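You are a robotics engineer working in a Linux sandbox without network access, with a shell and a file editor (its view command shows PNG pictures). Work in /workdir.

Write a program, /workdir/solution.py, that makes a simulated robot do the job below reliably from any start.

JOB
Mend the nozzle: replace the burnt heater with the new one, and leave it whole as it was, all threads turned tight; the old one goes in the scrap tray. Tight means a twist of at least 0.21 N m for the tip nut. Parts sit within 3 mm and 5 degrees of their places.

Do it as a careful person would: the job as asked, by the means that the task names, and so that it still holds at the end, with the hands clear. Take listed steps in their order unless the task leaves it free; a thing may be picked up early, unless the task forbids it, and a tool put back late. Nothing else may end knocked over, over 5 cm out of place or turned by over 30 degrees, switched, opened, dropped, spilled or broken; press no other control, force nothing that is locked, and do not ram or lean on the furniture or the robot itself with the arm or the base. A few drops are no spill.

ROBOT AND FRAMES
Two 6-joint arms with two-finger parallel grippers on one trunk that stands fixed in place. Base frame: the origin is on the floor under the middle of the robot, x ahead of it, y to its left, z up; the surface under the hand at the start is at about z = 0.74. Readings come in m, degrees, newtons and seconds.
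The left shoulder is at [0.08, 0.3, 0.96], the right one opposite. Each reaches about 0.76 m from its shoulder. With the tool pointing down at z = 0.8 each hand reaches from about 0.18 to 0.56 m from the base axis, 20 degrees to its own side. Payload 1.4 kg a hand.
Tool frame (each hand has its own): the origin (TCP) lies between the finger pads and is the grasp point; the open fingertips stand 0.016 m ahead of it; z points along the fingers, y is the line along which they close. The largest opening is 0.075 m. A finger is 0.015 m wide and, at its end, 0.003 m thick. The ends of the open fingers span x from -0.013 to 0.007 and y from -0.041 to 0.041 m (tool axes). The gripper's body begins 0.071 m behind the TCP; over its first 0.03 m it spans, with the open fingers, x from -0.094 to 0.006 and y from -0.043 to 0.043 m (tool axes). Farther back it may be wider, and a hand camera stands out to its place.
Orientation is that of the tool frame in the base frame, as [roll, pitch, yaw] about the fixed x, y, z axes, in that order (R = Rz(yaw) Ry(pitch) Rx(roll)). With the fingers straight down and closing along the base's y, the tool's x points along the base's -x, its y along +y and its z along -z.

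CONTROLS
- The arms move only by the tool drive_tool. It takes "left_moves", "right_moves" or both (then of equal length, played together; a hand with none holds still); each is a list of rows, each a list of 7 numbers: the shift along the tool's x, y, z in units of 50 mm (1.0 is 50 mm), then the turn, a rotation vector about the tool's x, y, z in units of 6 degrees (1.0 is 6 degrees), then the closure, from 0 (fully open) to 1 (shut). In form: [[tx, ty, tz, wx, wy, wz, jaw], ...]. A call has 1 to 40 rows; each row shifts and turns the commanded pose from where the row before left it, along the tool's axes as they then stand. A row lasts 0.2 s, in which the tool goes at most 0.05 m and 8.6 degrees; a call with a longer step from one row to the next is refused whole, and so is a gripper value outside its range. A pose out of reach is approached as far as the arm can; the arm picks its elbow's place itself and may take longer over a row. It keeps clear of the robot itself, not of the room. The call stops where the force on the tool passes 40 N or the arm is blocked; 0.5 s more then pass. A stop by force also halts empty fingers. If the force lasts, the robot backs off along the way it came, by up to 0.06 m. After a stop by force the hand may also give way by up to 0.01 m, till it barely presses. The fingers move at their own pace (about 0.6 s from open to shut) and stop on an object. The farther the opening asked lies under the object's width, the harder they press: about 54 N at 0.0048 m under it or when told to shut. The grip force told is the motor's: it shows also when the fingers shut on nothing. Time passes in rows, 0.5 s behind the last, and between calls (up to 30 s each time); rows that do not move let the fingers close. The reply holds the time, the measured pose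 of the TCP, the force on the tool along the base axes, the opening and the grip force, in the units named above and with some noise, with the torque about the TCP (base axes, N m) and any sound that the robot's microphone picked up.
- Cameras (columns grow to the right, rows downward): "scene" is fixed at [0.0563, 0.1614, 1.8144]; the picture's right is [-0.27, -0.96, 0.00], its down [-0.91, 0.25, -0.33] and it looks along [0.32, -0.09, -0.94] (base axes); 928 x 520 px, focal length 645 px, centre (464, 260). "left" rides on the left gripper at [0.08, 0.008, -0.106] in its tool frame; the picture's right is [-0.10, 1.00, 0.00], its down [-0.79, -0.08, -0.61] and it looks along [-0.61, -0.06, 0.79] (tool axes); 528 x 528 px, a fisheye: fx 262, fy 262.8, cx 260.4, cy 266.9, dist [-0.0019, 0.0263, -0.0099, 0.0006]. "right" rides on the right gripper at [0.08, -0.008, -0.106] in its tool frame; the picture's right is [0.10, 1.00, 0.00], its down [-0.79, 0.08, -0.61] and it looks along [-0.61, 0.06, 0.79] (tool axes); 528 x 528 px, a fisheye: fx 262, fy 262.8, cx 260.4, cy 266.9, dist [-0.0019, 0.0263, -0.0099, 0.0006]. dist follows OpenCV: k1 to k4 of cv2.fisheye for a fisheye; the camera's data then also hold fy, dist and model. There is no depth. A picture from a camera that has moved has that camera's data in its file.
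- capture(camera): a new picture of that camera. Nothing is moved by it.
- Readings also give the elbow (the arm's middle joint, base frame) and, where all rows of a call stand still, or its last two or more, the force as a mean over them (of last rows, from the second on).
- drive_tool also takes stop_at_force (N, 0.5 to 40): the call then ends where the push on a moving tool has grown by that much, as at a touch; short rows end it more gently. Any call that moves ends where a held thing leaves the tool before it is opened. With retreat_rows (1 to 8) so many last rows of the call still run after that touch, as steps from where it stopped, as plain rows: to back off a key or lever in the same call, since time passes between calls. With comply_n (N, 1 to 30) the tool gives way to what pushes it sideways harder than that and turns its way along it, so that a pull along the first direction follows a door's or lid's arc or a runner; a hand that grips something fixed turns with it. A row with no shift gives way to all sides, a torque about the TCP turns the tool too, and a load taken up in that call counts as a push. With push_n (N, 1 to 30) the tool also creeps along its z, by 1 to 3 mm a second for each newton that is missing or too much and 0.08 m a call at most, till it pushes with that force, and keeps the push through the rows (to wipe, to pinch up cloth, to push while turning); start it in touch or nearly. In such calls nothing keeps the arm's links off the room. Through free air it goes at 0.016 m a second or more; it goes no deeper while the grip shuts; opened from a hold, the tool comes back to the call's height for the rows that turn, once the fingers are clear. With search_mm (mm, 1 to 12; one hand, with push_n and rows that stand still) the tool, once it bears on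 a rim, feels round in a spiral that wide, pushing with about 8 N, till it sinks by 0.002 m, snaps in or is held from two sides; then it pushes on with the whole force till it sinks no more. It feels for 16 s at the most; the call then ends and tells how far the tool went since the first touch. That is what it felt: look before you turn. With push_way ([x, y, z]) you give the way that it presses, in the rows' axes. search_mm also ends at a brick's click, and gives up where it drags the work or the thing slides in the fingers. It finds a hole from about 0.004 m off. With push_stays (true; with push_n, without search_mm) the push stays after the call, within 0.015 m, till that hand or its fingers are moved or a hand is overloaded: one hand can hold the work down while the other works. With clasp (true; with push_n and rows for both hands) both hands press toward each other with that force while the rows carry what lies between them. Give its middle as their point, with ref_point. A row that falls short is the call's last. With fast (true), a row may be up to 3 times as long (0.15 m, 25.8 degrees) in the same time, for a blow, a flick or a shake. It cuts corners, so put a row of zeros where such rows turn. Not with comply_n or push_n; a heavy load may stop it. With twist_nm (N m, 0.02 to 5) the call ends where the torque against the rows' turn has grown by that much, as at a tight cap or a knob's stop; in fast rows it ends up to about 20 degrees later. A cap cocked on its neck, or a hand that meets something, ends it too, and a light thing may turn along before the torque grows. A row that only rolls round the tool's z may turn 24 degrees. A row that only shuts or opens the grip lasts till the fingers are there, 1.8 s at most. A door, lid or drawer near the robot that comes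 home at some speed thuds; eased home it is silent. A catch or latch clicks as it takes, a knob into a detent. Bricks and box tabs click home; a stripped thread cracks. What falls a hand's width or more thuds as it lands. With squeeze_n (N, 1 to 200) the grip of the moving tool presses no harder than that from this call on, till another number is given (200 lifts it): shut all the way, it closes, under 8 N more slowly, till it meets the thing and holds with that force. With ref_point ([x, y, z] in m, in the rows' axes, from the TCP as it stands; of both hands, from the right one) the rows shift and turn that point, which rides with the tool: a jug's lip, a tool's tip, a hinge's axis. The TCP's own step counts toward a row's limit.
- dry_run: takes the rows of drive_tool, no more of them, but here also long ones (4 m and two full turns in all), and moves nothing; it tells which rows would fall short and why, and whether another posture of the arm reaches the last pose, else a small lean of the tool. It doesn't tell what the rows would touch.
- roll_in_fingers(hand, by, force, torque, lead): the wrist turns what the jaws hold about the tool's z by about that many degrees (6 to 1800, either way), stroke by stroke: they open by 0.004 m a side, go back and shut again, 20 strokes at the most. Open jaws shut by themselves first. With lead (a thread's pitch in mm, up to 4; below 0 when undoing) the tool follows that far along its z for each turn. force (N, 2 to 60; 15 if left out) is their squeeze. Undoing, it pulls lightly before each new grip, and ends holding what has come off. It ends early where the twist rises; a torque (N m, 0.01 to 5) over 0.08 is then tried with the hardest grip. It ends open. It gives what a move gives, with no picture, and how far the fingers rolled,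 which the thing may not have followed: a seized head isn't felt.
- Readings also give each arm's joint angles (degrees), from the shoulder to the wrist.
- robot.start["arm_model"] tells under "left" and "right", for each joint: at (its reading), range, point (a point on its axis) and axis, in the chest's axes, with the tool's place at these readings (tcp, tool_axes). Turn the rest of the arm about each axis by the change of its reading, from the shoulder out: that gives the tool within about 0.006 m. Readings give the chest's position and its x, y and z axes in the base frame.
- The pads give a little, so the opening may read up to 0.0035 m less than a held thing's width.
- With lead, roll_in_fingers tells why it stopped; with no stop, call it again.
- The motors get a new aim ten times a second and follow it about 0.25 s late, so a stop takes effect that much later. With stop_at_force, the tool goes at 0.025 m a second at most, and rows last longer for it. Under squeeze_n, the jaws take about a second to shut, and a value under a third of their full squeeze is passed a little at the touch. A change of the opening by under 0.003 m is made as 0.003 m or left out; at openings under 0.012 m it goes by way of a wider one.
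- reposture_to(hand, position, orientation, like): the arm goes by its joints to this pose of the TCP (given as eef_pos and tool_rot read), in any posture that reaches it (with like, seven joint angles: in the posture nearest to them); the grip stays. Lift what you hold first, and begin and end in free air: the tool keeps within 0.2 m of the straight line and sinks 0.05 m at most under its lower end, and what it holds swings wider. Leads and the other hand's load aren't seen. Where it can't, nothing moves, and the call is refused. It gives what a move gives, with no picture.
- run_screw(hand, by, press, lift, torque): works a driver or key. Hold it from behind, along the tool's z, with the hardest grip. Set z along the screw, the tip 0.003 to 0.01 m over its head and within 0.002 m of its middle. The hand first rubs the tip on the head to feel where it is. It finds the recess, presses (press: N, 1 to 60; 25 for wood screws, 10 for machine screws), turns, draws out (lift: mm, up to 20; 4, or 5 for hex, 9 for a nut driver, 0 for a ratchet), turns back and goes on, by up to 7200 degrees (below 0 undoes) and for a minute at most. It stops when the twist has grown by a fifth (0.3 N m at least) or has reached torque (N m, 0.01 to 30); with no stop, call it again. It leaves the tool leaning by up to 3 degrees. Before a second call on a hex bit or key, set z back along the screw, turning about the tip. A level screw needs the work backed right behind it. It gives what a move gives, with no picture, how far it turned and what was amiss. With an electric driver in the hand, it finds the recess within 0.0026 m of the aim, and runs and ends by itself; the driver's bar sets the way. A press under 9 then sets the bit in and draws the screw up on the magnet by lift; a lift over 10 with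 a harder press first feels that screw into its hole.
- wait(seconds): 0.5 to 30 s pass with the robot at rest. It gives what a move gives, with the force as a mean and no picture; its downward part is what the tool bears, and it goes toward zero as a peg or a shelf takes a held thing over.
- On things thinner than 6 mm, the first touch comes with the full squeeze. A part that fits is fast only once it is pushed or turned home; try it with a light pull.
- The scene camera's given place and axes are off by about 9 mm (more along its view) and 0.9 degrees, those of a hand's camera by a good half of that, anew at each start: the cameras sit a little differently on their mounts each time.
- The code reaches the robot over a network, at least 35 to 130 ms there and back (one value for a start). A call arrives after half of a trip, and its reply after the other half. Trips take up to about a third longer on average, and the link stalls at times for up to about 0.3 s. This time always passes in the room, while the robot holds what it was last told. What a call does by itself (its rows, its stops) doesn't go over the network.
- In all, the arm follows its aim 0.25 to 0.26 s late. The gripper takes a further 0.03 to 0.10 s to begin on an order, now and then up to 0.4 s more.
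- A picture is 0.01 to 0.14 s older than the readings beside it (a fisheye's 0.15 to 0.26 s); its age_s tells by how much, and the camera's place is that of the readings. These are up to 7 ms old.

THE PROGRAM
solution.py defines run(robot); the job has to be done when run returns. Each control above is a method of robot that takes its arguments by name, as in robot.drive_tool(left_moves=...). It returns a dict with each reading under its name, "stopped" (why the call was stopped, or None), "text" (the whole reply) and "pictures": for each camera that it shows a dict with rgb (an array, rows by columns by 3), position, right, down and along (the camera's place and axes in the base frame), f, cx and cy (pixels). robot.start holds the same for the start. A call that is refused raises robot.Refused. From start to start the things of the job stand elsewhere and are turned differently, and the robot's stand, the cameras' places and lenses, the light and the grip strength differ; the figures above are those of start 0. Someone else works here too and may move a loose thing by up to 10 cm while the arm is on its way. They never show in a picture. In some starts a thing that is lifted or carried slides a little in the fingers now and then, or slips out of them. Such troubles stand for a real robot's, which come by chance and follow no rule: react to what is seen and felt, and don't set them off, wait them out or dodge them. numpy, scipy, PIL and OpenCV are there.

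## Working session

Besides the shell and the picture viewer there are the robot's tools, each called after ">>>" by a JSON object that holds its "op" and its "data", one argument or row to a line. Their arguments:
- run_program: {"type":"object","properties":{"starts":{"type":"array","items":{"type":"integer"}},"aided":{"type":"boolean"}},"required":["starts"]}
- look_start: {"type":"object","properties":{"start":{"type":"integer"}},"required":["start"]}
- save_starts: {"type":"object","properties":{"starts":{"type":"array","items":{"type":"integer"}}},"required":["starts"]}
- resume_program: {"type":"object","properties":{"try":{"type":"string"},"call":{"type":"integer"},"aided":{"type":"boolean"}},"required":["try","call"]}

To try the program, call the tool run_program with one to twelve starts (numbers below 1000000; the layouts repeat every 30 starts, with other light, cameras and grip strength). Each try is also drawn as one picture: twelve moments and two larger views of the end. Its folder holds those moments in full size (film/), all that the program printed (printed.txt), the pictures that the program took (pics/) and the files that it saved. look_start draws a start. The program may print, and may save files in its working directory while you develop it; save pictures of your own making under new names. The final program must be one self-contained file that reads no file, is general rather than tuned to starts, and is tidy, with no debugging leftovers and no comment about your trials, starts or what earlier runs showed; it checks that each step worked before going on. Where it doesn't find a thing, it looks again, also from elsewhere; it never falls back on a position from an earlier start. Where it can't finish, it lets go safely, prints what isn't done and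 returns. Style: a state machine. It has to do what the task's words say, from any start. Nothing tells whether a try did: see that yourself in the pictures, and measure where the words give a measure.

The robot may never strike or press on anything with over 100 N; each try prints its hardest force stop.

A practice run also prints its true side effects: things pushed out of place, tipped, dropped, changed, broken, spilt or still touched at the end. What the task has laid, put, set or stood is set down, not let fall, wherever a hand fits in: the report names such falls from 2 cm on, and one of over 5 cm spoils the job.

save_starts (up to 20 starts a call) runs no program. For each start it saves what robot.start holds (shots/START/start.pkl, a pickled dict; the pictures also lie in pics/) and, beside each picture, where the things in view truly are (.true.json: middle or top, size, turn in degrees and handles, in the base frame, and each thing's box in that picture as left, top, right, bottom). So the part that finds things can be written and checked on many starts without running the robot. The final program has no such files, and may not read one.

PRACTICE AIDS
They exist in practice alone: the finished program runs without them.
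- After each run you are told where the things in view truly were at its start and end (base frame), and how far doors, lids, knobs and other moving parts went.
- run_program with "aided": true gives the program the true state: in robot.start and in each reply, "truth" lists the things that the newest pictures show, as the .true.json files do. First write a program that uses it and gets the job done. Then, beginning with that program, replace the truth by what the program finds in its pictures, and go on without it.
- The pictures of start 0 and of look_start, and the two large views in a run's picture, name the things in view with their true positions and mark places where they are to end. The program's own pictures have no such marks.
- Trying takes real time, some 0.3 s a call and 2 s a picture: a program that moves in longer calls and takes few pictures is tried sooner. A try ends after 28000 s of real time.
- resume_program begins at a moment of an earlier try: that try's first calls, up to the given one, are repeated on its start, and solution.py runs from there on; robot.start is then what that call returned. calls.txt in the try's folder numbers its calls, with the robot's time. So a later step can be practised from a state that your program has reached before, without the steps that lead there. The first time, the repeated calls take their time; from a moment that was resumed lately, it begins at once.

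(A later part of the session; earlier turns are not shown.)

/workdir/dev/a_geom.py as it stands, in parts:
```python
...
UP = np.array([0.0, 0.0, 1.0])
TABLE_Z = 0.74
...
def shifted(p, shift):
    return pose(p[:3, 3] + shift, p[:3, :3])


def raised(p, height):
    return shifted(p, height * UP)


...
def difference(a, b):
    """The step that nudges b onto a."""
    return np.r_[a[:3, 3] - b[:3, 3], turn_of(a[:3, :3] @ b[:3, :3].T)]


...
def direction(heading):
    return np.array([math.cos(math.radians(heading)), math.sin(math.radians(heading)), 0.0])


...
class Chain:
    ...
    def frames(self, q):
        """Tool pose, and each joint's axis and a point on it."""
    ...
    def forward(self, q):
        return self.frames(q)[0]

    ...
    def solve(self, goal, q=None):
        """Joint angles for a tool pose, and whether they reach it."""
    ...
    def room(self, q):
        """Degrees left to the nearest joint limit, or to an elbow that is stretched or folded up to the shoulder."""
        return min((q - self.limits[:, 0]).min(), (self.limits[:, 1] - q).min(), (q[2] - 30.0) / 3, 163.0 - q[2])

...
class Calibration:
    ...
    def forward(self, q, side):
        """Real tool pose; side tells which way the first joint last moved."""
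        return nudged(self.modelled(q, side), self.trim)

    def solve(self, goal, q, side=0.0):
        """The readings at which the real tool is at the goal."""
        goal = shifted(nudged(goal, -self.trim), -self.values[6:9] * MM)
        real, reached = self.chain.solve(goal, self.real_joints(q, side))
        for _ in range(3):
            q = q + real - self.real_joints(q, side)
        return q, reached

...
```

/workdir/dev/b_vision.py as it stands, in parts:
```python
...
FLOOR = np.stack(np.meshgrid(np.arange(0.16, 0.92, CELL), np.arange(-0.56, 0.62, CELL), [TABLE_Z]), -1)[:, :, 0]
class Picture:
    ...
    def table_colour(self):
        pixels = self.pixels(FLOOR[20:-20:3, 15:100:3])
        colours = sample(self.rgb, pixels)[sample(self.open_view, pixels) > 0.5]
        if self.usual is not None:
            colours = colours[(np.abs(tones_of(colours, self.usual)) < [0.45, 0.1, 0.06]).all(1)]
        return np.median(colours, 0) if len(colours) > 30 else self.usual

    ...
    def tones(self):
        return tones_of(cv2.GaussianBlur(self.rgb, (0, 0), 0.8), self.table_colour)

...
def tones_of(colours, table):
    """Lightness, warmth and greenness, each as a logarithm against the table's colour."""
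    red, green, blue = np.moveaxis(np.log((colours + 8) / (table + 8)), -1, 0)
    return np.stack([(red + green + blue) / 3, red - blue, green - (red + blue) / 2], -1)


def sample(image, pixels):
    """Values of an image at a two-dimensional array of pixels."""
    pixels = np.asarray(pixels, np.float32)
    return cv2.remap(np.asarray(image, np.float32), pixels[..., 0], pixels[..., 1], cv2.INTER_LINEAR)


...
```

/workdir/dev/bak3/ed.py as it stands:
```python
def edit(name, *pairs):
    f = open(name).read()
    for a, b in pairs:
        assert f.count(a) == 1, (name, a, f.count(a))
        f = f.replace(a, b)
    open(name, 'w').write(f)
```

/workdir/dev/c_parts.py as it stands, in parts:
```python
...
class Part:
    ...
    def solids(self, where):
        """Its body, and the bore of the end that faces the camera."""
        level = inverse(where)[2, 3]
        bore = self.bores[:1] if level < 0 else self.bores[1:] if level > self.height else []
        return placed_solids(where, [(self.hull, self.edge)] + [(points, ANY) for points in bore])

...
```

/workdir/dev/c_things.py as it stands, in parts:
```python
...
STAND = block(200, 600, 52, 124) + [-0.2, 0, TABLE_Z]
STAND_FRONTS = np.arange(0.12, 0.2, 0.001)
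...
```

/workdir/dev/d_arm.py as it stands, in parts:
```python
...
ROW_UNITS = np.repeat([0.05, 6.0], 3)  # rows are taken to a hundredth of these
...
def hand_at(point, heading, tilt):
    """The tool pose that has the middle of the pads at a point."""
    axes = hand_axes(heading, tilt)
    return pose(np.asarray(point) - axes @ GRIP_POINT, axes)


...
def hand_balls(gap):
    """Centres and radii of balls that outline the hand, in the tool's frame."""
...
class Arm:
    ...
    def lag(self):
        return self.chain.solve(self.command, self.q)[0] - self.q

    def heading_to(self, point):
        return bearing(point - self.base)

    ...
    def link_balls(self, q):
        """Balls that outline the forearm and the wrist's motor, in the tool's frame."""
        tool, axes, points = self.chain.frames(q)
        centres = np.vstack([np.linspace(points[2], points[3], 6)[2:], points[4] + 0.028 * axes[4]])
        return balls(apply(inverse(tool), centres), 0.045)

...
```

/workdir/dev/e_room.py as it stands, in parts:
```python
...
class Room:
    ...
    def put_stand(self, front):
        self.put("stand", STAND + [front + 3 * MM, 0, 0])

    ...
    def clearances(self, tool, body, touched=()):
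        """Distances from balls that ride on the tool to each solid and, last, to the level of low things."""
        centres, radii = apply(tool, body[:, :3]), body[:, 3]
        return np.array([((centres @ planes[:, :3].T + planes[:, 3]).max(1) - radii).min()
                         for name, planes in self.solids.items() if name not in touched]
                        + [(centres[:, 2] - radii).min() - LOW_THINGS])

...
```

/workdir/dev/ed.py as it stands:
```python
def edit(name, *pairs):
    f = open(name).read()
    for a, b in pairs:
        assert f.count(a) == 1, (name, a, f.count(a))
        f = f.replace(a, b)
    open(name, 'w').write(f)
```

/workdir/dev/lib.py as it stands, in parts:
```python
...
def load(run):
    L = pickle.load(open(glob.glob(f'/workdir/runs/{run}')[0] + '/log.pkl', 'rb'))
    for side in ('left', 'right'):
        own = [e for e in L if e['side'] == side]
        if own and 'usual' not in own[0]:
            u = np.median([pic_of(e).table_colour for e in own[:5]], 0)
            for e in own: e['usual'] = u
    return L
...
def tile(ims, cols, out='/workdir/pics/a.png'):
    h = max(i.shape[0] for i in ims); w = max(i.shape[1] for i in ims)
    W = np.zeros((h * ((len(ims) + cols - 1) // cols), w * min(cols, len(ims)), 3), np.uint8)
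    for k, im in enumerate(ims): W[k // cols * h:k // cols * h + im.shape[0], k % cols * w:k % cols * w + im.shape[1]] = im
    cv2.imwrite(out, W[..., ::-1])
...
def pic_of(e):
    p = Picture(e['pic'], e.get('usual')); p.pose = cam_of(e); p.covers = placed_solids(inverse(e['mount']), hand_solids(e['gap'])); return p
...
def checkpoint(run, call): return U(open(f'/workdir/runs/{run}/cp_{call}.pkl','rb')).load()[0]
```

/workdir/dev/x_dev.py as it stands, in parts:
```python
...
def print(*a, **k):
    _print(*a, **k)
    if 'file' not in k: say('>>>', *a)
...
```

View /workdir/pics/a.png

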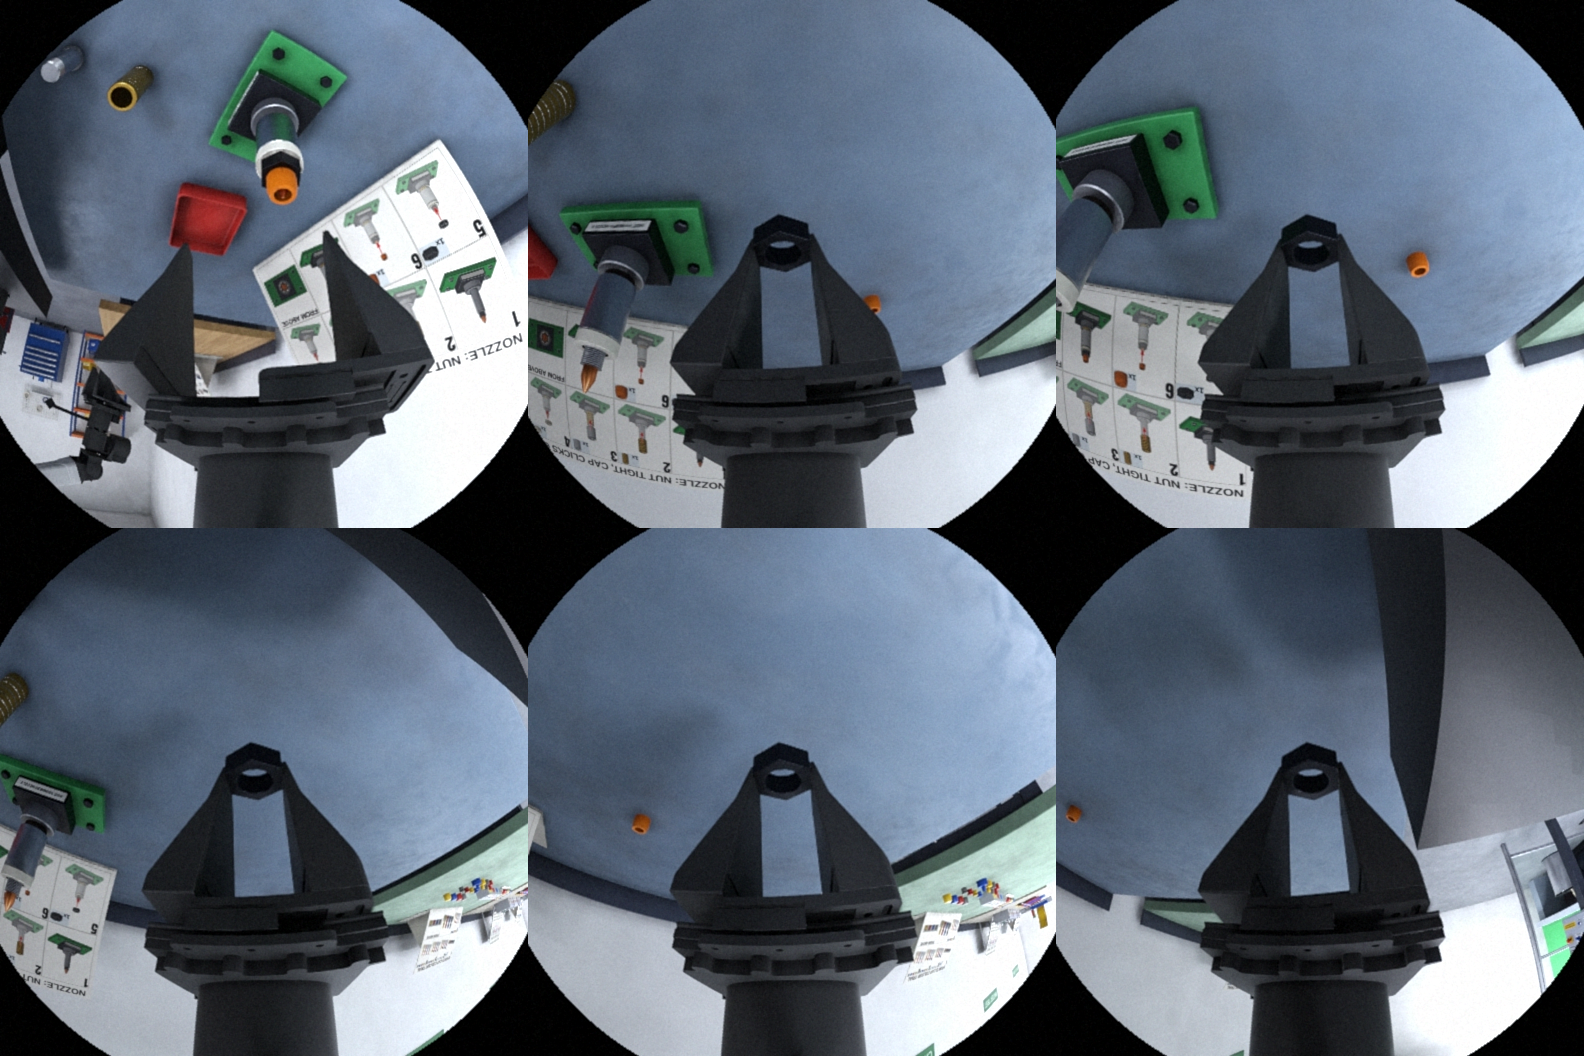

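```bash
cd /workdir/dev; sed -n 1,100p b_vision.py; cat > /tmp/v.py <<'E'
exec(open('/workdir/dev/lib.py').read())
L=load('047_start86')
ims=[]
for i in (2,3,8,20,21,22,23,24):
    p=pic_of(L[i]); light,warmth,green=p.tones.transpose(2,0,1)
    print(i,p.table_colour.round(1), 'centre tones', p.tones[150:200,200:330].reshape(-1,3).mean(0).round(2), p.rgb[150:200,200:330].reshape(-1,3).mean(0).round(0))
    if i in (2,20,21,22,23,24):
        m=np.stack([(light<-0.6)|(light>0.42),np.abs(warmth)>0.14,np.abs(green)>0.08],-1).astype(np.uint8)*200
        ims.append(m)
tile(ims,3)
E
python3 /tmp/v.py
```

```text
# ---------------------------------------------------------------------------
# Pictures, and fitting the outlines of known shapes to them
# ---------------------------------------------------------------------------
# What marks a shape's edge: weights of the fall of red, green and blue on leaving it, and of any change at all.
GREEN = np.array([-0.3, 1.0, -0.7, 0.0])
DARK = np.array([-0.3, -0.6, -0.1, 0.0])
BLACK = np.array([-0.2, -0.4, -0.4, 0.0])
RED = np.array([0.7, -0.8, -0.7, 0.0])
COPPER = np.array([0.8, -0.1, -0.9, 0.0])
ANY = np.array([0.0, 0.0, 0.0, 0.7])

CELL = 4 * MM
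FLOOR = np.stack(np.meshgrid(np.arange(0.16, 0.92, CELL), np.arange(-0.56, 0.62, CELL), [TABLE_Z]), -1)[:, :, 0]


class Picture:
    """A hand camera's picture; pose is the camera's place in the room, usual the table's colour in that camera."""

    def __init__(self, data, usual=None):
        self.data, self.usual = data, usual
        self.rgb = np.asarray(data["rgb"], np.float32)
        axes = np.array([data["right"], data["down"], data["along"]], float).T
        self.pose = pose(data["position"], Rotation.from_matrix(axes).as_matrix())
        self.focal = np.array([data["f"], data.get("fy", data["f"])], float)
        self.centre = np.array([data["cx"], data["cy"]], float)
        self.dist = np.array(data["dist"], float)
        self.size = np.array(self.rgb.shape[1::-1])
        self.covers = []

    def project(self, points):
        """Pixels of points that are given in the camera's frame."""
        radius = np.hypot(points[..., 0], points[..., 1]) + 1e-12
        theta = np.arctan2(radius, points[..., 2])
        k, t2 = self.dist, theta * theta
        theta = theta * (1 + t2 * (k[0] + t2 * (k[1] + t2 * (k[2] + t2 * k[3]))))
        pixels = points[..., :2] * (theta / radius)[..., None] * self.focal + self.centre
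        return np.where(points[..., 2:] > 0, pixels, -1000.0)

    def pixels(self, points):
        """Pixels of points that are given in the room."""
        return self.project(apply(inverse(self.pose), points))

    def shows(self, pixels, margin=5):
        inside = (pixels > margin).all(-1) & (pixels < self.size - 1 - margin).all(-1)
        return inside & (np.linalg.norm(pixels - self.size / 2, axis=-1) < 0.525 * self.size[0] - margin)

    def covered(self, solids):
        """The same picture, with more solids hiding the room."""
        other = Picture(self.data, self.usual)
        other.pose, other.covers = self.pose, self.covers + [(points, None) for points in solids]
        return other

    @cached_property
    def open_view(self):
        """1 where the picture shows the room, 0 where the hand or its load is."""
        view = self.shows(np.stack(np.meshgrid(*map(np.arange, self.size)), -1)).astype(np.float32)
        for points, _ in self.covers:
            corners = silhouette(points)[0]
            ways = np.roll(corners, -1, 0) - corners
            line = corners[:, None] + np.linspace(0, 1, 8)[:, None] * ways[:, None]
            cv2.fillPoly(view, [np.round(self.project(line.reshape(-1, 3))).astype(np.int32)], 0)
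        return cv2.erode(view, np.ones((7, 7), np.uint8))

    @cached_property
    def table_colour(self):
        pixels = self.pixels(FLOOR[20:-20:3, 15:100:3])
        colours = sample(self.rgb, pixels)[sample(self.open_view, pixels) > 0.5]
        if self.usual is not None:
            colours = colours[(np.abs(tones_of(colours, self.usual)) < [0.45, 0.1, 0.06]).all(1)]
        return np.median(colours, 0) if len(colours) > 30 else self.usual

    @cached_property
    def tones(self):
        return tones_of(cv2.GaussianBlur(self.rgb, (0, 0), 0.8), self.table_colour)

    @cached_property
    def grain(self):
        """The direction of edges as (cos, sin) of twice their normal's angle, short where faint."""
        smooth = cv2.GaussianBlur(np.log(self.rgb + 25), (0, 0), 0.9)
        dx, dy = cv2.Sobel(smooth, cv2.CV_32F, 1, 0), cv2.Sobel(smooth, cv2.CV_32F, 0, 1)
        tensor = np.dstack([(dx * dx).sum(2), (dy * dy).sum(2), (dx * dy).sum(2)])
        xx, yy, xy = cv2.GaussianBlur(tensor, (0, 0), 1.0).transpose(2, 0, 1)
        return np.dstack([xx - yy, 2 * xy]) * (self.open_view / (xx + yy + 0.04))[..., None]

    def edge_strength(self, pixels, normals):
        """From -1 to 1, how well the edges at pixels agree with the given normals."""
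        grain, across, down = sample(self.grain, pixels), normals[..., 0], normals[..., 1]
        return grain[..., 0] * (across ** 2 - down ** 2) + grain[..., 1] * 2 * across * down

    def edges(self, pixels, normals, colours, reach):
        """Along each outward normal, the place where that colour falls off most."""
        steps = np.arange(-reach - 1.5, reach + 1.51, 0.5)
        line = pixels[:, None] + steps[None, :, None] * normals[:, None]
        along = np.stack([-normals[:, 1], normals[:, 0]], 1)[:, None]
        profile = sum(sample(self.rgb, line + aside * along) for aside in (-0.8, 0, 0.8)) / 3
        change = profile[:, :-4] - profile[:, 4:]
        fall = np.einsum("nsc,nc->ns", np.dstack([change, np.linalg.norm(change, axis=2)]), colours)
        best = np.argmax(fall[:, 1:-1], 1) + 1
        before, peak, after = (fall[np.arange(len(best)), best + k] for k in (-1, 0, 1))
        offset = steps[best + 2] + 0.25 * (before - after) / np.minimum(before - 2 * peak + after, -1e-6)
2 [ 96.2 109.6 130.5] centre tones [-0.23  0.4   0.02] [102.  96.  99.]
3 [ 73.3  84.6 101.2] centre tones [-0.2  -0.02  0.27] [57. 90. 81.]
8 [ 89.3  95.5 111.6] centre tones [ 0.17 -0.15  0.03] [ 98. 117. 144.]
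20 [ 89.3  95.5 111.6] centre tones [ 0.09 -0.16  0.03] [ 89. 108. 132.]
21 [ 89.3  95.5 111.6] centre tones [ 0.19 -0.16  0.03] [100. 120. 148.]
22 [ 89.3  95.5 111.6] centre tones [ 0.09 -0.14  0.03] [ 91. 108. 132.]
23 [ 89.3  95.5 111.6] centre tones [ 0.25 -0.14  0.03] [108. 129. 156.]
24 [ 89.3  95.5 111.6] centre tones [ 0.07 -0.11  0.02] [ 90. 104. 126.]
```

View /workdir/pics/a.png

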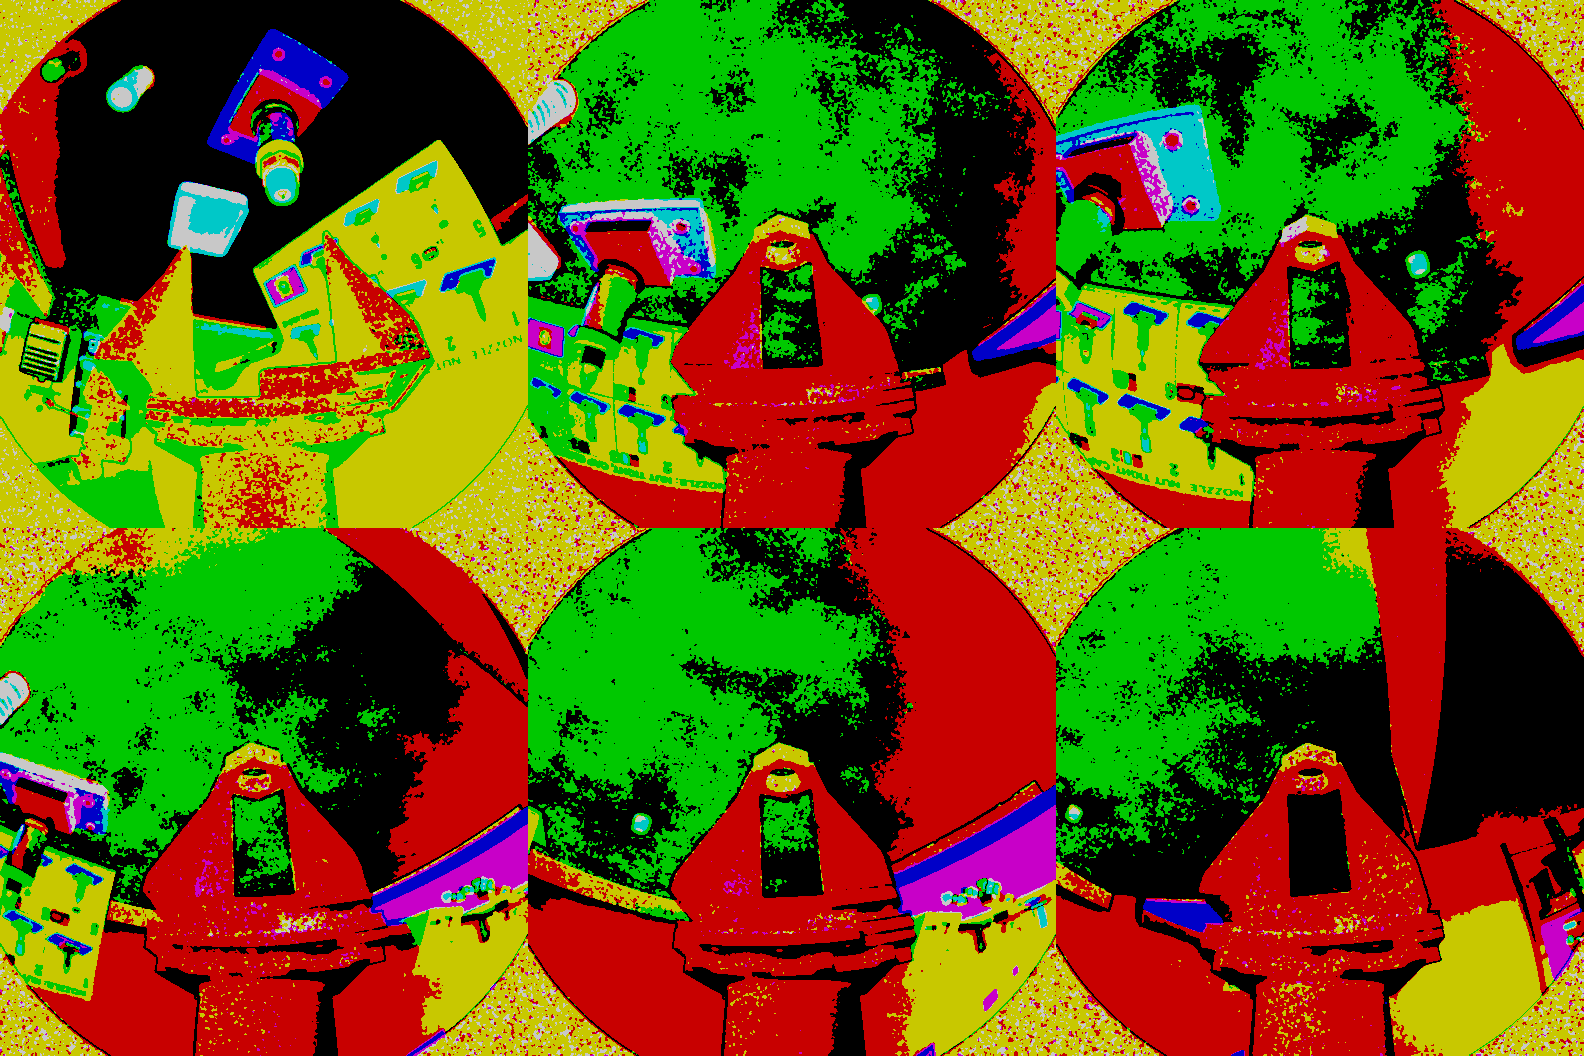

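```bash
cd /workdir/dev; grep -n "def tones_of" -A8 b_vision.py a_geom.py; cat > t36.py <<'E'
exec(open('/workdir/dev/lib.py').read())
import multiprocessing as mp, os
def est(p, passes):
    pixels = p.pixels(FLOOR[20:-20:3, 15:100:3])
    colours = sample(p.rgb, pixels)[sample(p.open_view, pixels) > 0.5]
    c = p.usual; n=0
    for tol in passes:
        near = colours[(np.abs(tones_of(colours, c)) < tol).all(1)]
        n=len(near)
        c = np.median(near, 0) if len(near) > 30 else c
    return c, n, len(colours)
def share(p, c):
    pixels = p.pixels(FLOOR[20:-20:3, 15:100:3])
    colours = sample(p.rgb, pixels)[sample(p.open_view, pixels) > 0.5]
    t = tones_of(colours, c)
    return ((t[:,0]>-.6)&(t[:,0]<.42)&(abs(t[:,1])<.14)&(abs(t[:,2])<.08)).mean() if len(t) else 0
def one(run):
    L = load(run); out=[]
    for i,e in enumerate(L):
        if i%2: continue
        p = pic_of(e)
        a,na,n = est(p, [[.45,.1,.06]]); b,nb,_ = est(p, [[.45,.2,.08],[.45,.1,.06]])
        out.append((run,i,n,na,nb,*tones_of(b[None],a)[0],share(p,a),share(p,b)))
    return out
runs=[os.path.basename(r) for r in sorted(glob.glob('/workdir/runs/04[4-7]_*'))]
with mp.Pool(4) as P_: R=sum(P_.map(one,runs),[])
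pickle.dump(R,open('/tmp/t36.pkl','wb'))
d=np.array([r[-1]-r[-2] for r in R]); print(len(R), 'better', (d>.05).sum(), 'worse', (d<-.05).sum())
from collections import Counter
print(Counter(r[0] for r in R if r[-1]-r[-2]>.05)); 
for r in sorted(R,key=lambda r:r[-1]-r[-2])[:8]: print(r[:5],np.round(r[5:],2))
for r in sorted(R,key=lambda r:-abs(r[6]))[:8]: print(r[:5],np.round(r[5:],2))
E
nproc; time python3 t36.py
```

```text
b_vision.py:105:def tones_of(colours, table):
b_vision.py-106-    """Lightness, warmth and greenness, each as a logarithm against the table's colour."""
b_vision.py-107-    red, green, blue = np.moveaxis(np.log((colours + 8) / (table + 8)), -1, 0)
b_vision.py-108-    return np.stack([(red + green + blue) / 3, red - blue, green - (red + blue) / 2], -1)
b_vision.py-109-
b_vision.py-110-
b_vision.py-111-def sample(image, pixels):
b_vision.py-112-    """Values of an image at a two-dimensional array of pixels."""
b_vision.py-113-    pixels = np.asarray(pixels, np.float32)
2
1803 better 23 worse 1
Counter({'047_start86': 20, '046_start61': 2, '045_start33': 1})
('046_start61', 64, 351, 157, 228) [-0.09 -0.03  0.    0.76  0.71]
('045_start33', 48, 1530, 846, 1085) [0.2  0.01 0.   0.77 0.74]
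('047_start86', 82, 1429, 210, 1181) [ 0.01 -0.06  0.01  0.86  0.84]
('044_start33', 44, 1530, 994, 1004) [ 0.11  0.01 -0.01  0.74  0.72]
('047_start86', 74, 889, 80, 713) [ 0.05 -0.02 -0.    0.83  0.82]
('047_start86', 2, 1485, 445, 1123) [-0.   -0.03  0.    0.8   0.79]
('047_start86', 66, 1434, 200, 1146) [ 0.03 -0.05  0.    0.83  0.82]
('047_start86', 70, 907, 52, 741) [ 0.09 -0.02 -0.    0.84  0.83]
('047_start86', 40, 260, 2, 260) [ 0.   -0.17  0.03  0.18  1.  ]
('047_start86', 52, 263, 2, 263) [-0.03 -0.16  0.03  0.21  1.  ]
('047_start86', 54, 277, 1, 277) [ 0.   -0.16  0.03  0.23  1.  ]
('047_start86', 22, 770, 17, 594) [ 0.   -0.16  0.03  0.29  0.79]
('047_start86', 24, 488, 8, 471) [-0.05 -0.15  0.04  0.42  0.97]
('047_start86', 20, 795, 19, 567) [ 0.11 -0.15  0.03  0.36  0.75]
('047_start86', 12, 118, 2, 118) [ 0.16 -0.15  0.03  0.51  1.  ]
('047_start86', 38, 300, 8, 227) [ 0.2  -0.14  0.03  0.3   0.78]
real	0m23.282s
user	0m38.821s
sys	0m5.728s
```

```bash
cd /workdir/dev; cat > /tmp/p.py <<'E'
import sys; sys.path.insert(0,'/workdir/dev')
from ed import edit
edit('b_vision.py', ('''    def table_colour(self):
        pixels = self.pixels(FLOOR[20:-20:3, 15:100:3])
        colours = sample(self.rgb, pixels)[sample(self.open_view, pixels) > 0.5]
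        if self.usual is not None:
            colours = colours[(np.abs(tones_of(colours, self.usual)) < [0.45, 0.1, 0.06]).all(1)]
        return np.median(colours, 0) if len(colours) > 30 else self.usual
''', '''    def table_colour(self):
        """The middle of the colours where the table should be, closed in on from the usual one."""
        pixels = self.pixels(FLOOR[20:-20:3, 15:100:3])
        colours = sample(self.rgb, pixels)[sample(self.open_view, pixels) > 0.5]
        if self.usual is None:
            return np.median(colours, 0)
        colour = self.usual
        for spread in ([0.45, 0.2, 0.08], [0.45, 0.1, 0.06]):
            near = colours[(np.abs(tones_of(colours, colour)) < spread).all(1)]
            colour = np.median(near, 0) if len(near) > 30 else colour
        return colour
'''))
E
python3 /tmp/p.py; cat > /tmp/v.py <<'E'
exec(open('/workdir/dev/lib.py').read())
job=checkpoint('047_start86',210); a=job.arm
print(a.q.round(1), a.lag.round(1), (a.q+a.lag).round(1), a.chain.limits.T)
L=load('047_start86'); e=L[24]
for dz in (0,-0.01,-0.03,-0.055):
    t=raised(e['tool'],dz); q,ok=a.calibration.solve(t,a.q,0)
    names=list(job.room.solids)
    c=job.room.clearances(t,hand_balls(e['gap'])); cl=job.room.clearances(t,a.link_balls(q))
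    tool,axes,pts=a.chain.frames(q)
    print(dz,q.round(1),ok,'hand-stand',(c[names.index('stand')]*1000).round(), 'links',(cl[names.index('stand')]*1000).round(), 'wrist',pts[3].round(3),pts[4].round(3), 'sh',pts[1].round(3))
print(STAND, STAND_FRONTS)
E
python3 /tmp/v.py; sed -n '/look#24/,+3p' ../runs/047_start86/dev.txt | cut -c1-150; grep -n "^ *2\(09\|10\)" ../runs/047_start86/calls.txt | cut -c1-700
```

```text
[-42.4 -18.7 144.7  39.2  98.8  35.7] [ -0.2   8.3   7.3 -15.8  -0.4  -0. ] [-42.5 -10.4 152.   23.4  98.4  35.7] [[-148.  -88.    2.  -88.    2. -118.]
 [ 173.  118.  175.   88.  178.  118.]]
0 [-42.5 -13.1 151.8  26.9  98.8  35.2] True hand-stand 28.0 links 99.0 wrist [0.183 0.413 1.073] [0.225 0.451 1.011] sh [0.075 0.314 0.96 ]
-0.01 [-42.5 -11.2 153.2  23.5  98.8  35.2] True hand-stand 28.0 links 89.0 wrist [0.183 0.413 1.063] [0.225 0.451 1.001] sh [0.075 0.314 0.96 ]
-0.03 [-42.5  -6.7 155.8  16.5  98.8  35.2] True hand-stand 28.0 links 89.0 wrist [0.183 0.412 1.043] [0.225 0.451 0.981] sh [0.075 0.314 0.96 ]
-0.055 [-42.5   0.2 158.4   7.   98.8  35.2] True hand-stand 28.0 links 89.0 wrist [0.183 0.412 1.018] [0.225 0.45  0.956] sh [0.075 0.314 0.96 ]
[[-0.4   -0.6    0.792]
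 [-0.4    0.6    0.792]
 [ 0.    -0.6    0.792]
 [ 0.     0.6    0.792]
 [-0.4   -0.6    0.864]
 [-0.4    0.6    0.864]
 [ 0.    -0.6    0.864]
 [ 0.     0.6    0.864]] [0.12  0.121 0.122 0.123 0.124 0.125 0.126 0.127 0.128 0.129 0.13  0.131 0.132 0.133 0.134 0.135 0.136 0.137 0.138 0.139 0.14  0.141 0.142 0.143 0.144 0.145 0.146 0.147 0.148 0.149 0.15  0.151 0.152
 0.153 0.154 0.155 0.156 0.157 0.158 0.159 0.16  0.161 0.162 0.163 0.164 0.165 0.166 0.167 0.168 0.169 0.17  0.171 0.172 0.173 0.174 0.175 0.176 0.177 0.178 0.179 0.18  0.181 0.182 0.183 0.184 0.185
 0.186 0.187 0.188 0.189 0.19  0.191 0.192 0.193 0.194 0.195 0.196 0.197 0.198 0.199 0.2  ]
[ 208  346.3]   look#24 sighted=False trim=[ 0.1  0.1 -0.2 -0.2  0.1 -0.1] held share=0.87 foot_in_tool=[ 4.9 -0.2 18.1] axis=[-0.244  0.012 -0.97 ] l
[ 209  347.3]       l n=7 foot=[-255.2  239.    60.7] hd=78.7 lag=[  0.2  13.9   5.6 -19.2  -0.2   0.4] F=[-0. -1.  0.] Mz=0.05 gap=28.2 
[ 210  349.0]       l n=3 foot=[-252.1  241.4  106.5] hd=79.2 lag=[ -0.2   8.3   7.3 -15.8  -0.4  -0. ] F=[-2. -1. -0.] Mz=-0.02 gap=28.2 
[ 210  349.0] >>> Trouble: the tip nut came to rest 106 mm off the surface.
209:209 347.3 s drive_tool
210:210 349.0 s drive_tool
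```

```bash
cd /workdir/dev; cat > e11.py <<'E'


def run(robot):
    arm = Arm(robot, "left")
    out = open("dry.txt", "w")
    def dry(*goals):
        here, rows = arm.read, []
        for goal in goals:
            step = difference(goal, here).reshape(2, 3) @ here[:3, :3]
            rows.append([*(step.ravel() / ROW_UNITS), 0.0]); here = goal
        try:
            return robot.dry_run(left_moves=np.array(rows).tolist())["text"]
        except robot.Refused as r:
            return f"refused {r}"
    for q in ([-42.5, -13.1, 151.8, 26.9, 98.8, 35.2], [-42.5, -6.7, 155.8, 16.5, 98.8, 35.2], [-42.5, 0.2, 158.4, 7, 98.8, 35.2], [-42.5, 0.2, 158.4, 7, 98.8, 0], [0, 0.2, 158.4, 7, 90, 0], [0, 6, 166, -4, 90, 0]):
        t = arm.chain.forward(np.array(q, float))
        print(q, dry(raised(t, 0.08), t))
E
cat a_geom.py b_vision.py c_things.py c_parts.py d_arm.py e11.py > ../solution.py
```

```text
(no output)
```

>>> {"op": "run_program", "data": {
  "starts": [86],
  "aided": true
}}

```text
start 86: the program ran to its end; ended at 1 s after 6 calls; force stops 0; side effects: none; picture: runs/048_start86/film.png
truly, at the start (base frame, m): new heater middle [0.334, 0.174, 0.768], turned -122.0 degrees; shield tube middle [0.48, 0.2, 0.823], turned -90.0 degrees; insulating ring middle [0.48, 0.2, 0.853], turned -90.0 degrees; tip nut middle [0.48, 0.2, 0.865], turned -90.0 degrees; tip cap middle [0.48, 0.2, 0.881], turned -90.0 degrees; burnt heater middle [0.48, 0.2, 0.817], turned -90.0 degrees; scrap top [0.481, -0.011, 0.744], turned 97.0 degrees; core middle [0.249, 0.18, 0.764], turned -78.0 degrees; scrap tray middle [0.481, -0.011, 0.754], turned 97.0 degrees; leaflet middle [0.749, 0.073, 0.873], turned -98.0 degrees
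truly, at the end (base frame, m): new heater middle [0.334, 0.174, 0.768], turned -122.0 degrees; shield tube middle [0.48, 0.2, 0.823], turned -90.0 degrees; insulating ring middle [0.48, 0.2, 0.853], turned -90.0 degrees; tip nut middle [0.48, 0.2, 0.865], turned -90.0 degrees; tip cap middle [0.48, 0.2, 0.881], turned -90.0 degrees; burnt heater middle [0.48, 0.2, 0.817], turned -90.0 degrees; scrap top [0.481, -0.011, 0.744], turned 97.0 degrees; core middle [0.249, 0.18, 0.764], turned -78.0 degrees; scrap tray middle [0.481, -0.011, 0.754], turned 97.0 degrees; leaflet middle [0.749, 0.073, 0.873], turned -98.0 degrees
[-42.5, -13.1, 151.8, 26.9, 98.8, 35.2] left hand would fall short: row 2 (row 2: the arm would meet the robot's body; short by 0.04 m and 0.0 degrees; no clear posture reaches the last pose from here)
[-42.5, -6.7, 155.8, 16.5, 98.8, 35.2] left hand would fall short: row 2 (row 2: the arm would meet the robot's body; short by 0.069 m and 0.0 degrees; no clear posture reaches the last pose from here)
[-42.5, 0.2, 158.4, 7, 98.8, 35.2] left hand would fall short: row 1, 2 (row 1: the arm would meet the robot's body; short by 0.009 m and 3.0 degrees; no clear posture reaches the last pose from here; it does with the tool turned by [-25.0, -16.0, -7.0] degrees about the base axes)
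[-42.5, 0.2, 158.4, 7, 98.8, 0] left hand would fall short: row 1, 2 (row 1: the arm would meet the robot's body; short by 0.04 m and 7.0 degrees; no clear posture reaches the last pose from here; it does with the tool turned by [-15.0, 1.0, -1.0] degrees about the base axes)
[0, 0.2, 158.4, 7, 90, 0] left hand would fall short: row 1, 2 (row 1: the arm would meet the robot's body; short by 0.012 m and 1.0 degrees; no clear posture reaches the last pose from here; it does with the tool turned by [-10.0, 11.0, -3.0] degrees about the base axes)
[0, 6, 166, -4, 90, 0] left hand would fall short: row 1, 2 (row 1: the arm would meet the robot's body; short by 0.041 m and 2.0 degrees; no clear posture reaches the last pose from here; it does with the tool turned by [0.0, 30.0, 0.0] degrees about the base axes)
```

```bash
cd /workdir/dev; cat > e11.py <<'E'


def run(robot):
    import pickle
    arm = Arm(robot, "left")
    rng = np.random.default_rng(1)
    def dry(*goals):
        here, rows = arm.read, []
        for goal in goals:
            step = difference(goal, here).reshape(2, 3) @ here[:3, :3]
            rows.append([*(step.ravel() / ROW_UNITS), 0.3]); here = goal
        try:
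            return robot.dry_run(left_moves=np.array(rows).tolist())["text"]
        except robot.Refused as r:
            return f"refused {r}"
    out = []
    while len(out) < 450:
        p = np.array([rng.uniform(0.17, 0.36), rng.uniform(0.0, 0.52), TABLE_Z + rng.choice([0.015, 0.03, 0.08])])
        radial = arm.heading_to(p)
        hd, tilt = radial + rng.uniform(-100, 100), rng.choice([-35, -20, 0, 15, 20, 25, 35, 42])
        t = hand_at(p, hd, tilt)
        q, ok = arm.chain.solve(t)
        if not ok or (q - arm.chain.limits[:, 0]).min() < 1 or (arm.chain.limits[:, 1] - q).min() < 1: continue
        far = shifted(t, 0.1 * direction(radial) + 0.1 * UP)
        out.append((p, hd - radial, tilt, q, t, dry(far, t)))
    pickle.dump(out, open("dry.pkl", "wb"))
E
cat a_geom.py b_vision.py c_things.py c_parts.py d_arm.py e11.py > ../solution.py
```

```text
(no output)
```

>>> {"op": "run_program", "data": {
  "starts": [86,56,58],
  "aided": true
}}

```text
start 86: the program ran to its end; ended at 63 s after 450 calls; force stops 0; side effects: none; picture: runs/049_start86/film.png
truly, at the start (base frame, m): new heater middle [0.334, 0.174, 0.768], turned -122.0 degrees; shield tube middle [0.48, 0.2, 0.823], turned -90.0 degrees; insulating ring middle [0.48, 0.2, 0.853], turned -90.0 degrees; tip nut middle [0.48, 0.2, 0.865], turned -90.0 degrees; tip cap middle [0.48, 0.2, 0.881], turned -90.0 degrees; burnt heater middle [0.48, 0.2, 0.817], turned -90.0 degrees; scrap top [0.481, -0.011, 0.744], turned 97.0 degrees; core middle [0.249, 0.18, 0.764], turned -78.0 degrees; scrap tray middle [0.481, -0.011, 0.754], turned 97.0 degrees; leaflet middle [0.749, 0.073, 0.873], turned -98.0 degrees
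truly, at the end (base frame, m): new heater middle [0.334, 0.174, 0.768], turned -122.0 degrees; shield tube middle [0.48, 0.2, 0.823], turned -90.0 degrees; insulating ring middle [0.48, 0.2, 0.853], turned -90.0 degrees; tip nut middle [0.48, 0.2, 0.865], turned -90.0 degrees; tip cap middle [0.48, 0.2, 0.881], turned -90.0 degrees; burnt heater middle [0.48, 0.2, 0.817], turned -90.0 degrees; scrap top [0.481, -0.011, 0.744], turned 97.0 degrees; core middle [0.249, 0.18, 0.764], turned -78.0 degrees; scrap tray middle [0.481, -0.011, 0.754], turned 97.0 degrees; leaflet middle [0.749, 0.073, 0.873], turned -98.0 degrees

start 56: the program ran to its end; ended at 43 s after 450 calls; force stops 0; side effects: none; picture: runs/049_start56/film.png
truly, at the start (base frame, m): new heater middle [0.334, 0.174, 0.768], turned -122.0 degrees; shield tube middle [0.48, 0.2, 0.823], turned -90.0 degrees; insulating ring middle [0.48, 0.2, 0.853], turned -90.0 degrees; tip nut middle [0.48, 0.2, 0.865], turned -90.0 degrees; tip cap middle [0.48, 0.2, 0.881], turned -90.0 degrees; burnt heater middle [0.48, 0.2, 0.817], turned -90.0 degrees; scrap top [0.481, -0.011, 0.744], turned 97.0 degrees; core middle [0.249, 0.18, 0.764], turned -78.0 degrees; scrap tray middle [0.481, -0.011, 0.754], turned 97.0 degrees; leaflet middle [0.749, 0.073, 0.873], turned -98.0 degrees
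truly, at the end (base frame, m): new heater middle [0.334, 0.174, 0.768], turned -122.0 degrees; shield tube middle [0.48, 0.2, 0.823], turned -90.0 degrees; insulating ring middle [0.48, 0.2, 0.853], turned -90.0 degrees; tip nut middle [0.48, 0.2, 0.865], turned -90.0 degrees; tip cap middle [0.48, 0.2, 0.881], turned -90.0 degrees; burnt heater middle [0.48, 0.2, 0.817], turned -90.0 degrees; scrap top [0.481, -0.011, 0.744], turned 97.0 degrees; core middle [0.249, 0.18, 0.764], turned -78.0 degrees; scrap tray middle [0.481, -0.011, 0.754], turned 97.0 degrees; leaflet middle [0.749, 0.073, 0.873], turned -98.0 degrees

start 58: the program ran to its end; ended at 54 s after 450 calls; force stops 0; side effects: none; picture: runs/049_start58/film.png
truly, at the start (base frame, m): new heater middle [0.426, 0.052, 0.768], turned 158.0 degrees; shield tube middle [0.48, 0.15, 0.823], turned -90.0 degrees; insulating ring middle [0.48, 0.15, 0.853], turned -90.0 degrees; tip nut middle [0.48, 0.15, 0.865], turned -90.0 degrees; tip cap middle [0.48, 0.15, 0.881], turned -90.0 degrees; burnt heater middle [0.48, 0.15, 0.817], turned -90.0 degrees; scrap top [0.565, -0.006, 0.744], turned 89.0 degrees; core middle [0.249, 0.13, 0.764], turned -78.0 degrees; scrap tray middle [0.565, -0.006, 0.754], turned 89.0 degrees; leaflet middle [0.787, 0.144, 0.873], turned -74.0 degrees
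truly, at the end (base frame, m): new heater middle [0.426, 0.052, 0.768], turned 158.0 degrees; shield tube middle [0.48, 0.15, 0.823], turned -90.0 degrees; insulating ring middle [0.48, 0.15, 0.853], turned -90.0 degrees; tip nut middle [0.48, 0.15, 0.865], turned -90.0 degrees; tip cap middle [0.48, 0.15, 0.881], turned -90.0 degrees; burnt heater middle [0.48, 0.15, 0.817], turned -90.0 degrees; scrap top [0.565, -0.006, 0.744], turned 89.0 degrees; core middle [0.249, 0.13, 0.764], turned -78.0 degrees; scrap tray middle [0.565, -0.006, 0.754], turned 89.0 degrees; leaflet middle [0.787, 0.144, 0.873], turned -74.0 degrees
```

```bash
cd /workdir/dev; cat > t37.py <<'E'
exec(open('/workdir/dev/lib.py').read())
import re
for s,cp in ((86,'047_start86'),(56,'047_start56'),(58,'047_start58')):
    D=pickle.load(open(f'/workdir/runs/049_start{s}/dry.pkl','rb'))
    c=sorted(int(f.split('cp_')[1][:-4]) for f in glob.glob(f'/workdir/runs/{cp}/cp_*.pkl'))[2]
    job=checkpoint(cp,c); a=[x for x in job.arms if x.side=='left'][0]
    pl=job.room.solids['stand']; front=-[p[3] for p in pl if p[0]>.9][0]
    room=Room(); room.put_stand(front-.003)
    rows=[]
    for p,off,tilt,q,t,text in D:
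        bad='row 2' in text.split('(')[0] or ', 2' in text.split('(')[0]
        body="robot's body" in text
        hc=room.clearances(t,hand_balls(.052))[0]; lc=room.clearances(t,a.link_balls(q))[0]
        rows.append((bad,body,hc*1000,lc*1000,q[2],p[0],p[1],p[2],off,tilt,q[1]))
    R=np.array(rows,float); print(s,'front',round(front,3),'base',a.base,'bad',R[:,0].sum(),'body',R[:,1].sum(), Counter(re.sub(r'[-\d.]+','#',d[-1])[:90] for d in D).most_common(4))
    ok=(R[:,2]>6)&(R[:,4]<161)
    print(' model ok',ok.sum(),'of these declined',(ok&(R[:,0]>0)).sum(),'; model not ok but fine',(~ok&(R[:,0]==0)).sum())
    print(R[ok&(R[:,0]>0)][:22,1:].round(2))
    pickle.dump(R,open(f'/tmp/R{s}.pkl','wb'))
E
python3 t37.py
```

```text
86 front 0.137 base [0.06   0.3    0.9191] bad 142.0 body 117.0 [('every row is in reach', 282), ("left hand would fall short: row # (row #: the arm would meet the robot's body; short by # ", 117), ('left hand would fall short: row # (row #: joint # at its end (# is at the shoulder); short', 26), ('left hand would fall short: row #, # (row #: joint # at its end (# is at the shoulder); sh', 25)]
 model ok 322 of these declined 56 ; model not ok but fine 42
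[[  1.    12.84  68.78 134.1    0.2    0.21   0.82 -47.54 -20.    14.35]
 [  0.   123.43 169.53  75.3    0.32   0.5    0.82  -3.56 -20.    49.96]
 [  1.     6.15 102.19 160.4    0.19   0.33   0.82  45.06  15.   -27.63]
 [  1.    20.87 111.96 151.28   0.2    0.37   0.82 -73.17   0.   -10.36]
 [  0.    10.32  90.66 107.12   0.18   0.09   0.82   7.39 -20.    32.09]
 [  1.    10.57  84.31 137.43   0.22   0.14   0.82 -80.46   0.     4.49]
 [  1.    25.79  95.62 119.1    0.24   0.03   0.76 -90.69  25.    30.85]
 [  1.    10.57  84.32 147.14   0.21   0.4    0.82  82.54   0.    -5.32]
 [  1.     8.75 111.23 156.18   0.21   0.18   0.82 -14.47  20.   -17.69]
 [  1.    18.95 105.95 157.58   0.21   0.25   0.82  22.78  15.   -21.45]
 [  0.    45.38  67.6   67.41   0.29   0.02   0.77 -58.   -35.    64.76]
 [  1.     7.    92.72 158.72   0.2    0.29   0.82 -73.68  20.   -24.23]
 [  1.    15.02  78.33 152.04   0.21   0.29   0.82  85.92  35.    -8.33]
 [  0.   128.91 135.06  71.68   0.35   0.52   0.82  65.3  -35.    56.17]
 [  1.     8.59 108.59 134.23   0.27   0.07   0.77   8.53  20.    19.07]
 [  1.    18.09  97.2  150.8    0.27   0.23   0.76  62.82  20.    10.67]
 [  0.   111.82 173.61  90.83   0.28   0.19   0.82   4.9  -35.    47.2 ]
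 [  1.    36.88 120.74 148.52   0.2    0.25   0.82   8.8    0.    -6.92]
 [  1.     8.24 105.76 137.68   0.32   0.06   0.82  34.91  42.    11.13]
 [  1.     8.04  98.73 153.09   0.18   0.44   0.82  67.55  42.    -6.95]
 [  1.    10.57  95.39 154.1    0.19   0.38   0.82 -92.21   0.   -14.27]
 [  1.     8.75 100.3  153.58   0.2    0.42   0.82 -56.99  20.   -14.97]]
56 front 0.136 base [0.06   0.3    0.9191] bad 141.0 body 116.0 [('every row is in reach', 283), ("left hand would fall short: row # (row #: the arm would meet the robot's body; short by # ", 116), ('left hand would fall short: row # (row #: joint # at its end (# is at the shoulder); short', 26), ('left hand would fall short: row #, # (row #: joint # at its end (# is at the shoulder); sh', 25)]
 model ok 325 of these declined 56 ; model not ok but fine 40
[[  1.    13.23  69.83 134.11   0.2    0.21   0.82 -47.54 -20.    14.34]
 [  0.   124.43 170.46  75.29   0.32   0.5    0.82  -3.56 -20.    49.96]
 [  1.     6.64 102.23 160.42   0.19   0.33   0.82  45.06  15.   -27.64]
 [  1.    21.   112.88 151.3    0.2    0.37   0.82 -73.17   0.   -10.36]
 [  0.    11.32  91.72 107.13   0.18   0.09   0.82   7.39 -20.    32.08]
 [  1.    10.57  84.35 137.44   0.22   0.14   0.82 -80.46   0.     4.49]
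 [  1.    26.79  95.56 119.1    0.24   0.03   0.76 -90.69  25.    30.86]
 [  1.    10.57  84.35 147.16   0.21   0.4    0.82  82.54   0.    -5.32]
 [  1.     8.75 111.23 156.2    0.21   0.18   0.82 -14.47  20.   -17.68]
 [  1.    18.95 105.98 157.6    0.21   0.25   0.82  22.78  15.   -21.45]
 [  0.    45.38  67.62  67.39   0.29   0.02   0.77 -58.   -35.    64.76]
 [  1.     8.    92.72 158.74   0.2    0.29   0.82 -73.68  20.   -24.22]
 [  1.    16.02  79.3  152.05   0.21   0.29   0.82  85.92  35.    -8.34]
 [  0.   129.91 135.97  71.68   0.35   0.52   0.82  65.3  -35.    56.17]
 [  1.     9.59 108.54 134.24   0.27   0.07   0.77   8.53  20.    19.08]
 [  1.    19.09  97.17 150.82   0.27   0.23   0.76  62.82  20.    10.68]
 [  0.   112.82 173.58  90.83   0.28   0.19   0.82   4.9  -35.    47.19]
 [  1.    37.88 121.71 148.54   0.2    0.25   0.82   8.8    0.    -6.92]
 [  1.     9.24 105.78 137.7    0.32   0.06   0.82  34.91  42.    11.13]
 [  1.     8.04  99.67 153.11   0.18   0.44   0.82  67.55  42.    -6.96]
 [  1.    10.57  96.32 154.12   0.19   0.38   0.82 -92.21   0.   -14.27]
 [  1.    12.07 105.7  131.67   0.3    0.07   0.77  31.01  25.    21.37]]
58 front 0.156 base [0.06   0.3    0.9191] bad 142.0 body 117.0 [('every row is in reach', 282), ("left hand would fall short: row # (row #: the arm would meet the robot's body; short by # ", 117), ('left hand would fall short: row # (row #: joint # at its end (# is at the shoulder); short', 26), ('left hand would fall short: row #, # (row #: joint # at its end (# is at the shoulder); sh', 25)]
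 model ok 271 of these declined 27 ; model not ok but fine 64
[[  0.   104.43 165.38  75.3    0.32   0.5    0.82  -3.56 -20.    49.96]
 [  1.     6.79  95.63 119.11   0.24   0.03   0.76 -90.69  25.    30.84]
 [  1.    18.95 105.99 157.58   0.21   0.25   0.82  22.78  15.   -21.45]
 [  0.    26.46  55.15  67.42   0.29   0.02   0.77 -58.   -35.    64.75]
 [  0.   109.91 116.06  71.67   0.35   0.52   0.82  65.3  -35.    56.17]
 [  0.    92.82 168.21  90.83   0.28   0.19   0.82   4.9  -35.    47.19]
 [  1.    21.   101.76 148.52   0.2    0.25   0.82   8.8    0.    -6.92]
 [  0.    24.76  59.34  81.69   0.25   0.02   0.82 -42.44 -20.    46.33]
 [  0.   146.13 169.79  84.61   0.33   0.16   0.82  53.64 -35.    49.84]
 [  0.   158.08 173.56  87.82   0.35   0.41   0.82 -56.8  -35.    48.11]
 [  0.    51.88 125.45  87.89   0.24   0.12   0.77  13.1  -35.    55.64]
 [  0.   112.48 173.    85.69   0.33   0.16   0.82  -2.42 -20.    44.31]
 [  1.     9.37  28.44 120.6    0.29   0.13   0.82 -93.22 -35.    29.35]
 [  0.   101.06 130.26  80.88   0.31   0.52   0.77  20.71 -20.    53.61]
 [  0.   110.82 170.06  87.04   0.3    0.41   0.82 -23.66 -35.    49.05]
 [  0.    79.29 122.8   91.04   0.27   0.45   0.82  31.65 -35.    46.9 ]
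 [  1.     6.75  97.58 137.26   0.2    0.12   0.82 -85.55  35.     6.4 ]
 [  0.     9.23 121.33 103.32   0.19   0.13   0.82  19.29 -35.    40.6 ]
 [  0.    64.38 135.02  87.3    0.25   0.12   0.77  20.32 -35.    55.88]
 [  1.     9.67 102.31 117.42   0.21   0.     0.82 -45.17  15.    19.37]
 [  0.   163.98 184.64  48.37   0.35   0.04   0.77  56.56 -35.    73.96]
 [  0.   172.31 175.44  85.06   0.36   0.27   0.77  49.51 -35.    56.53]]
```

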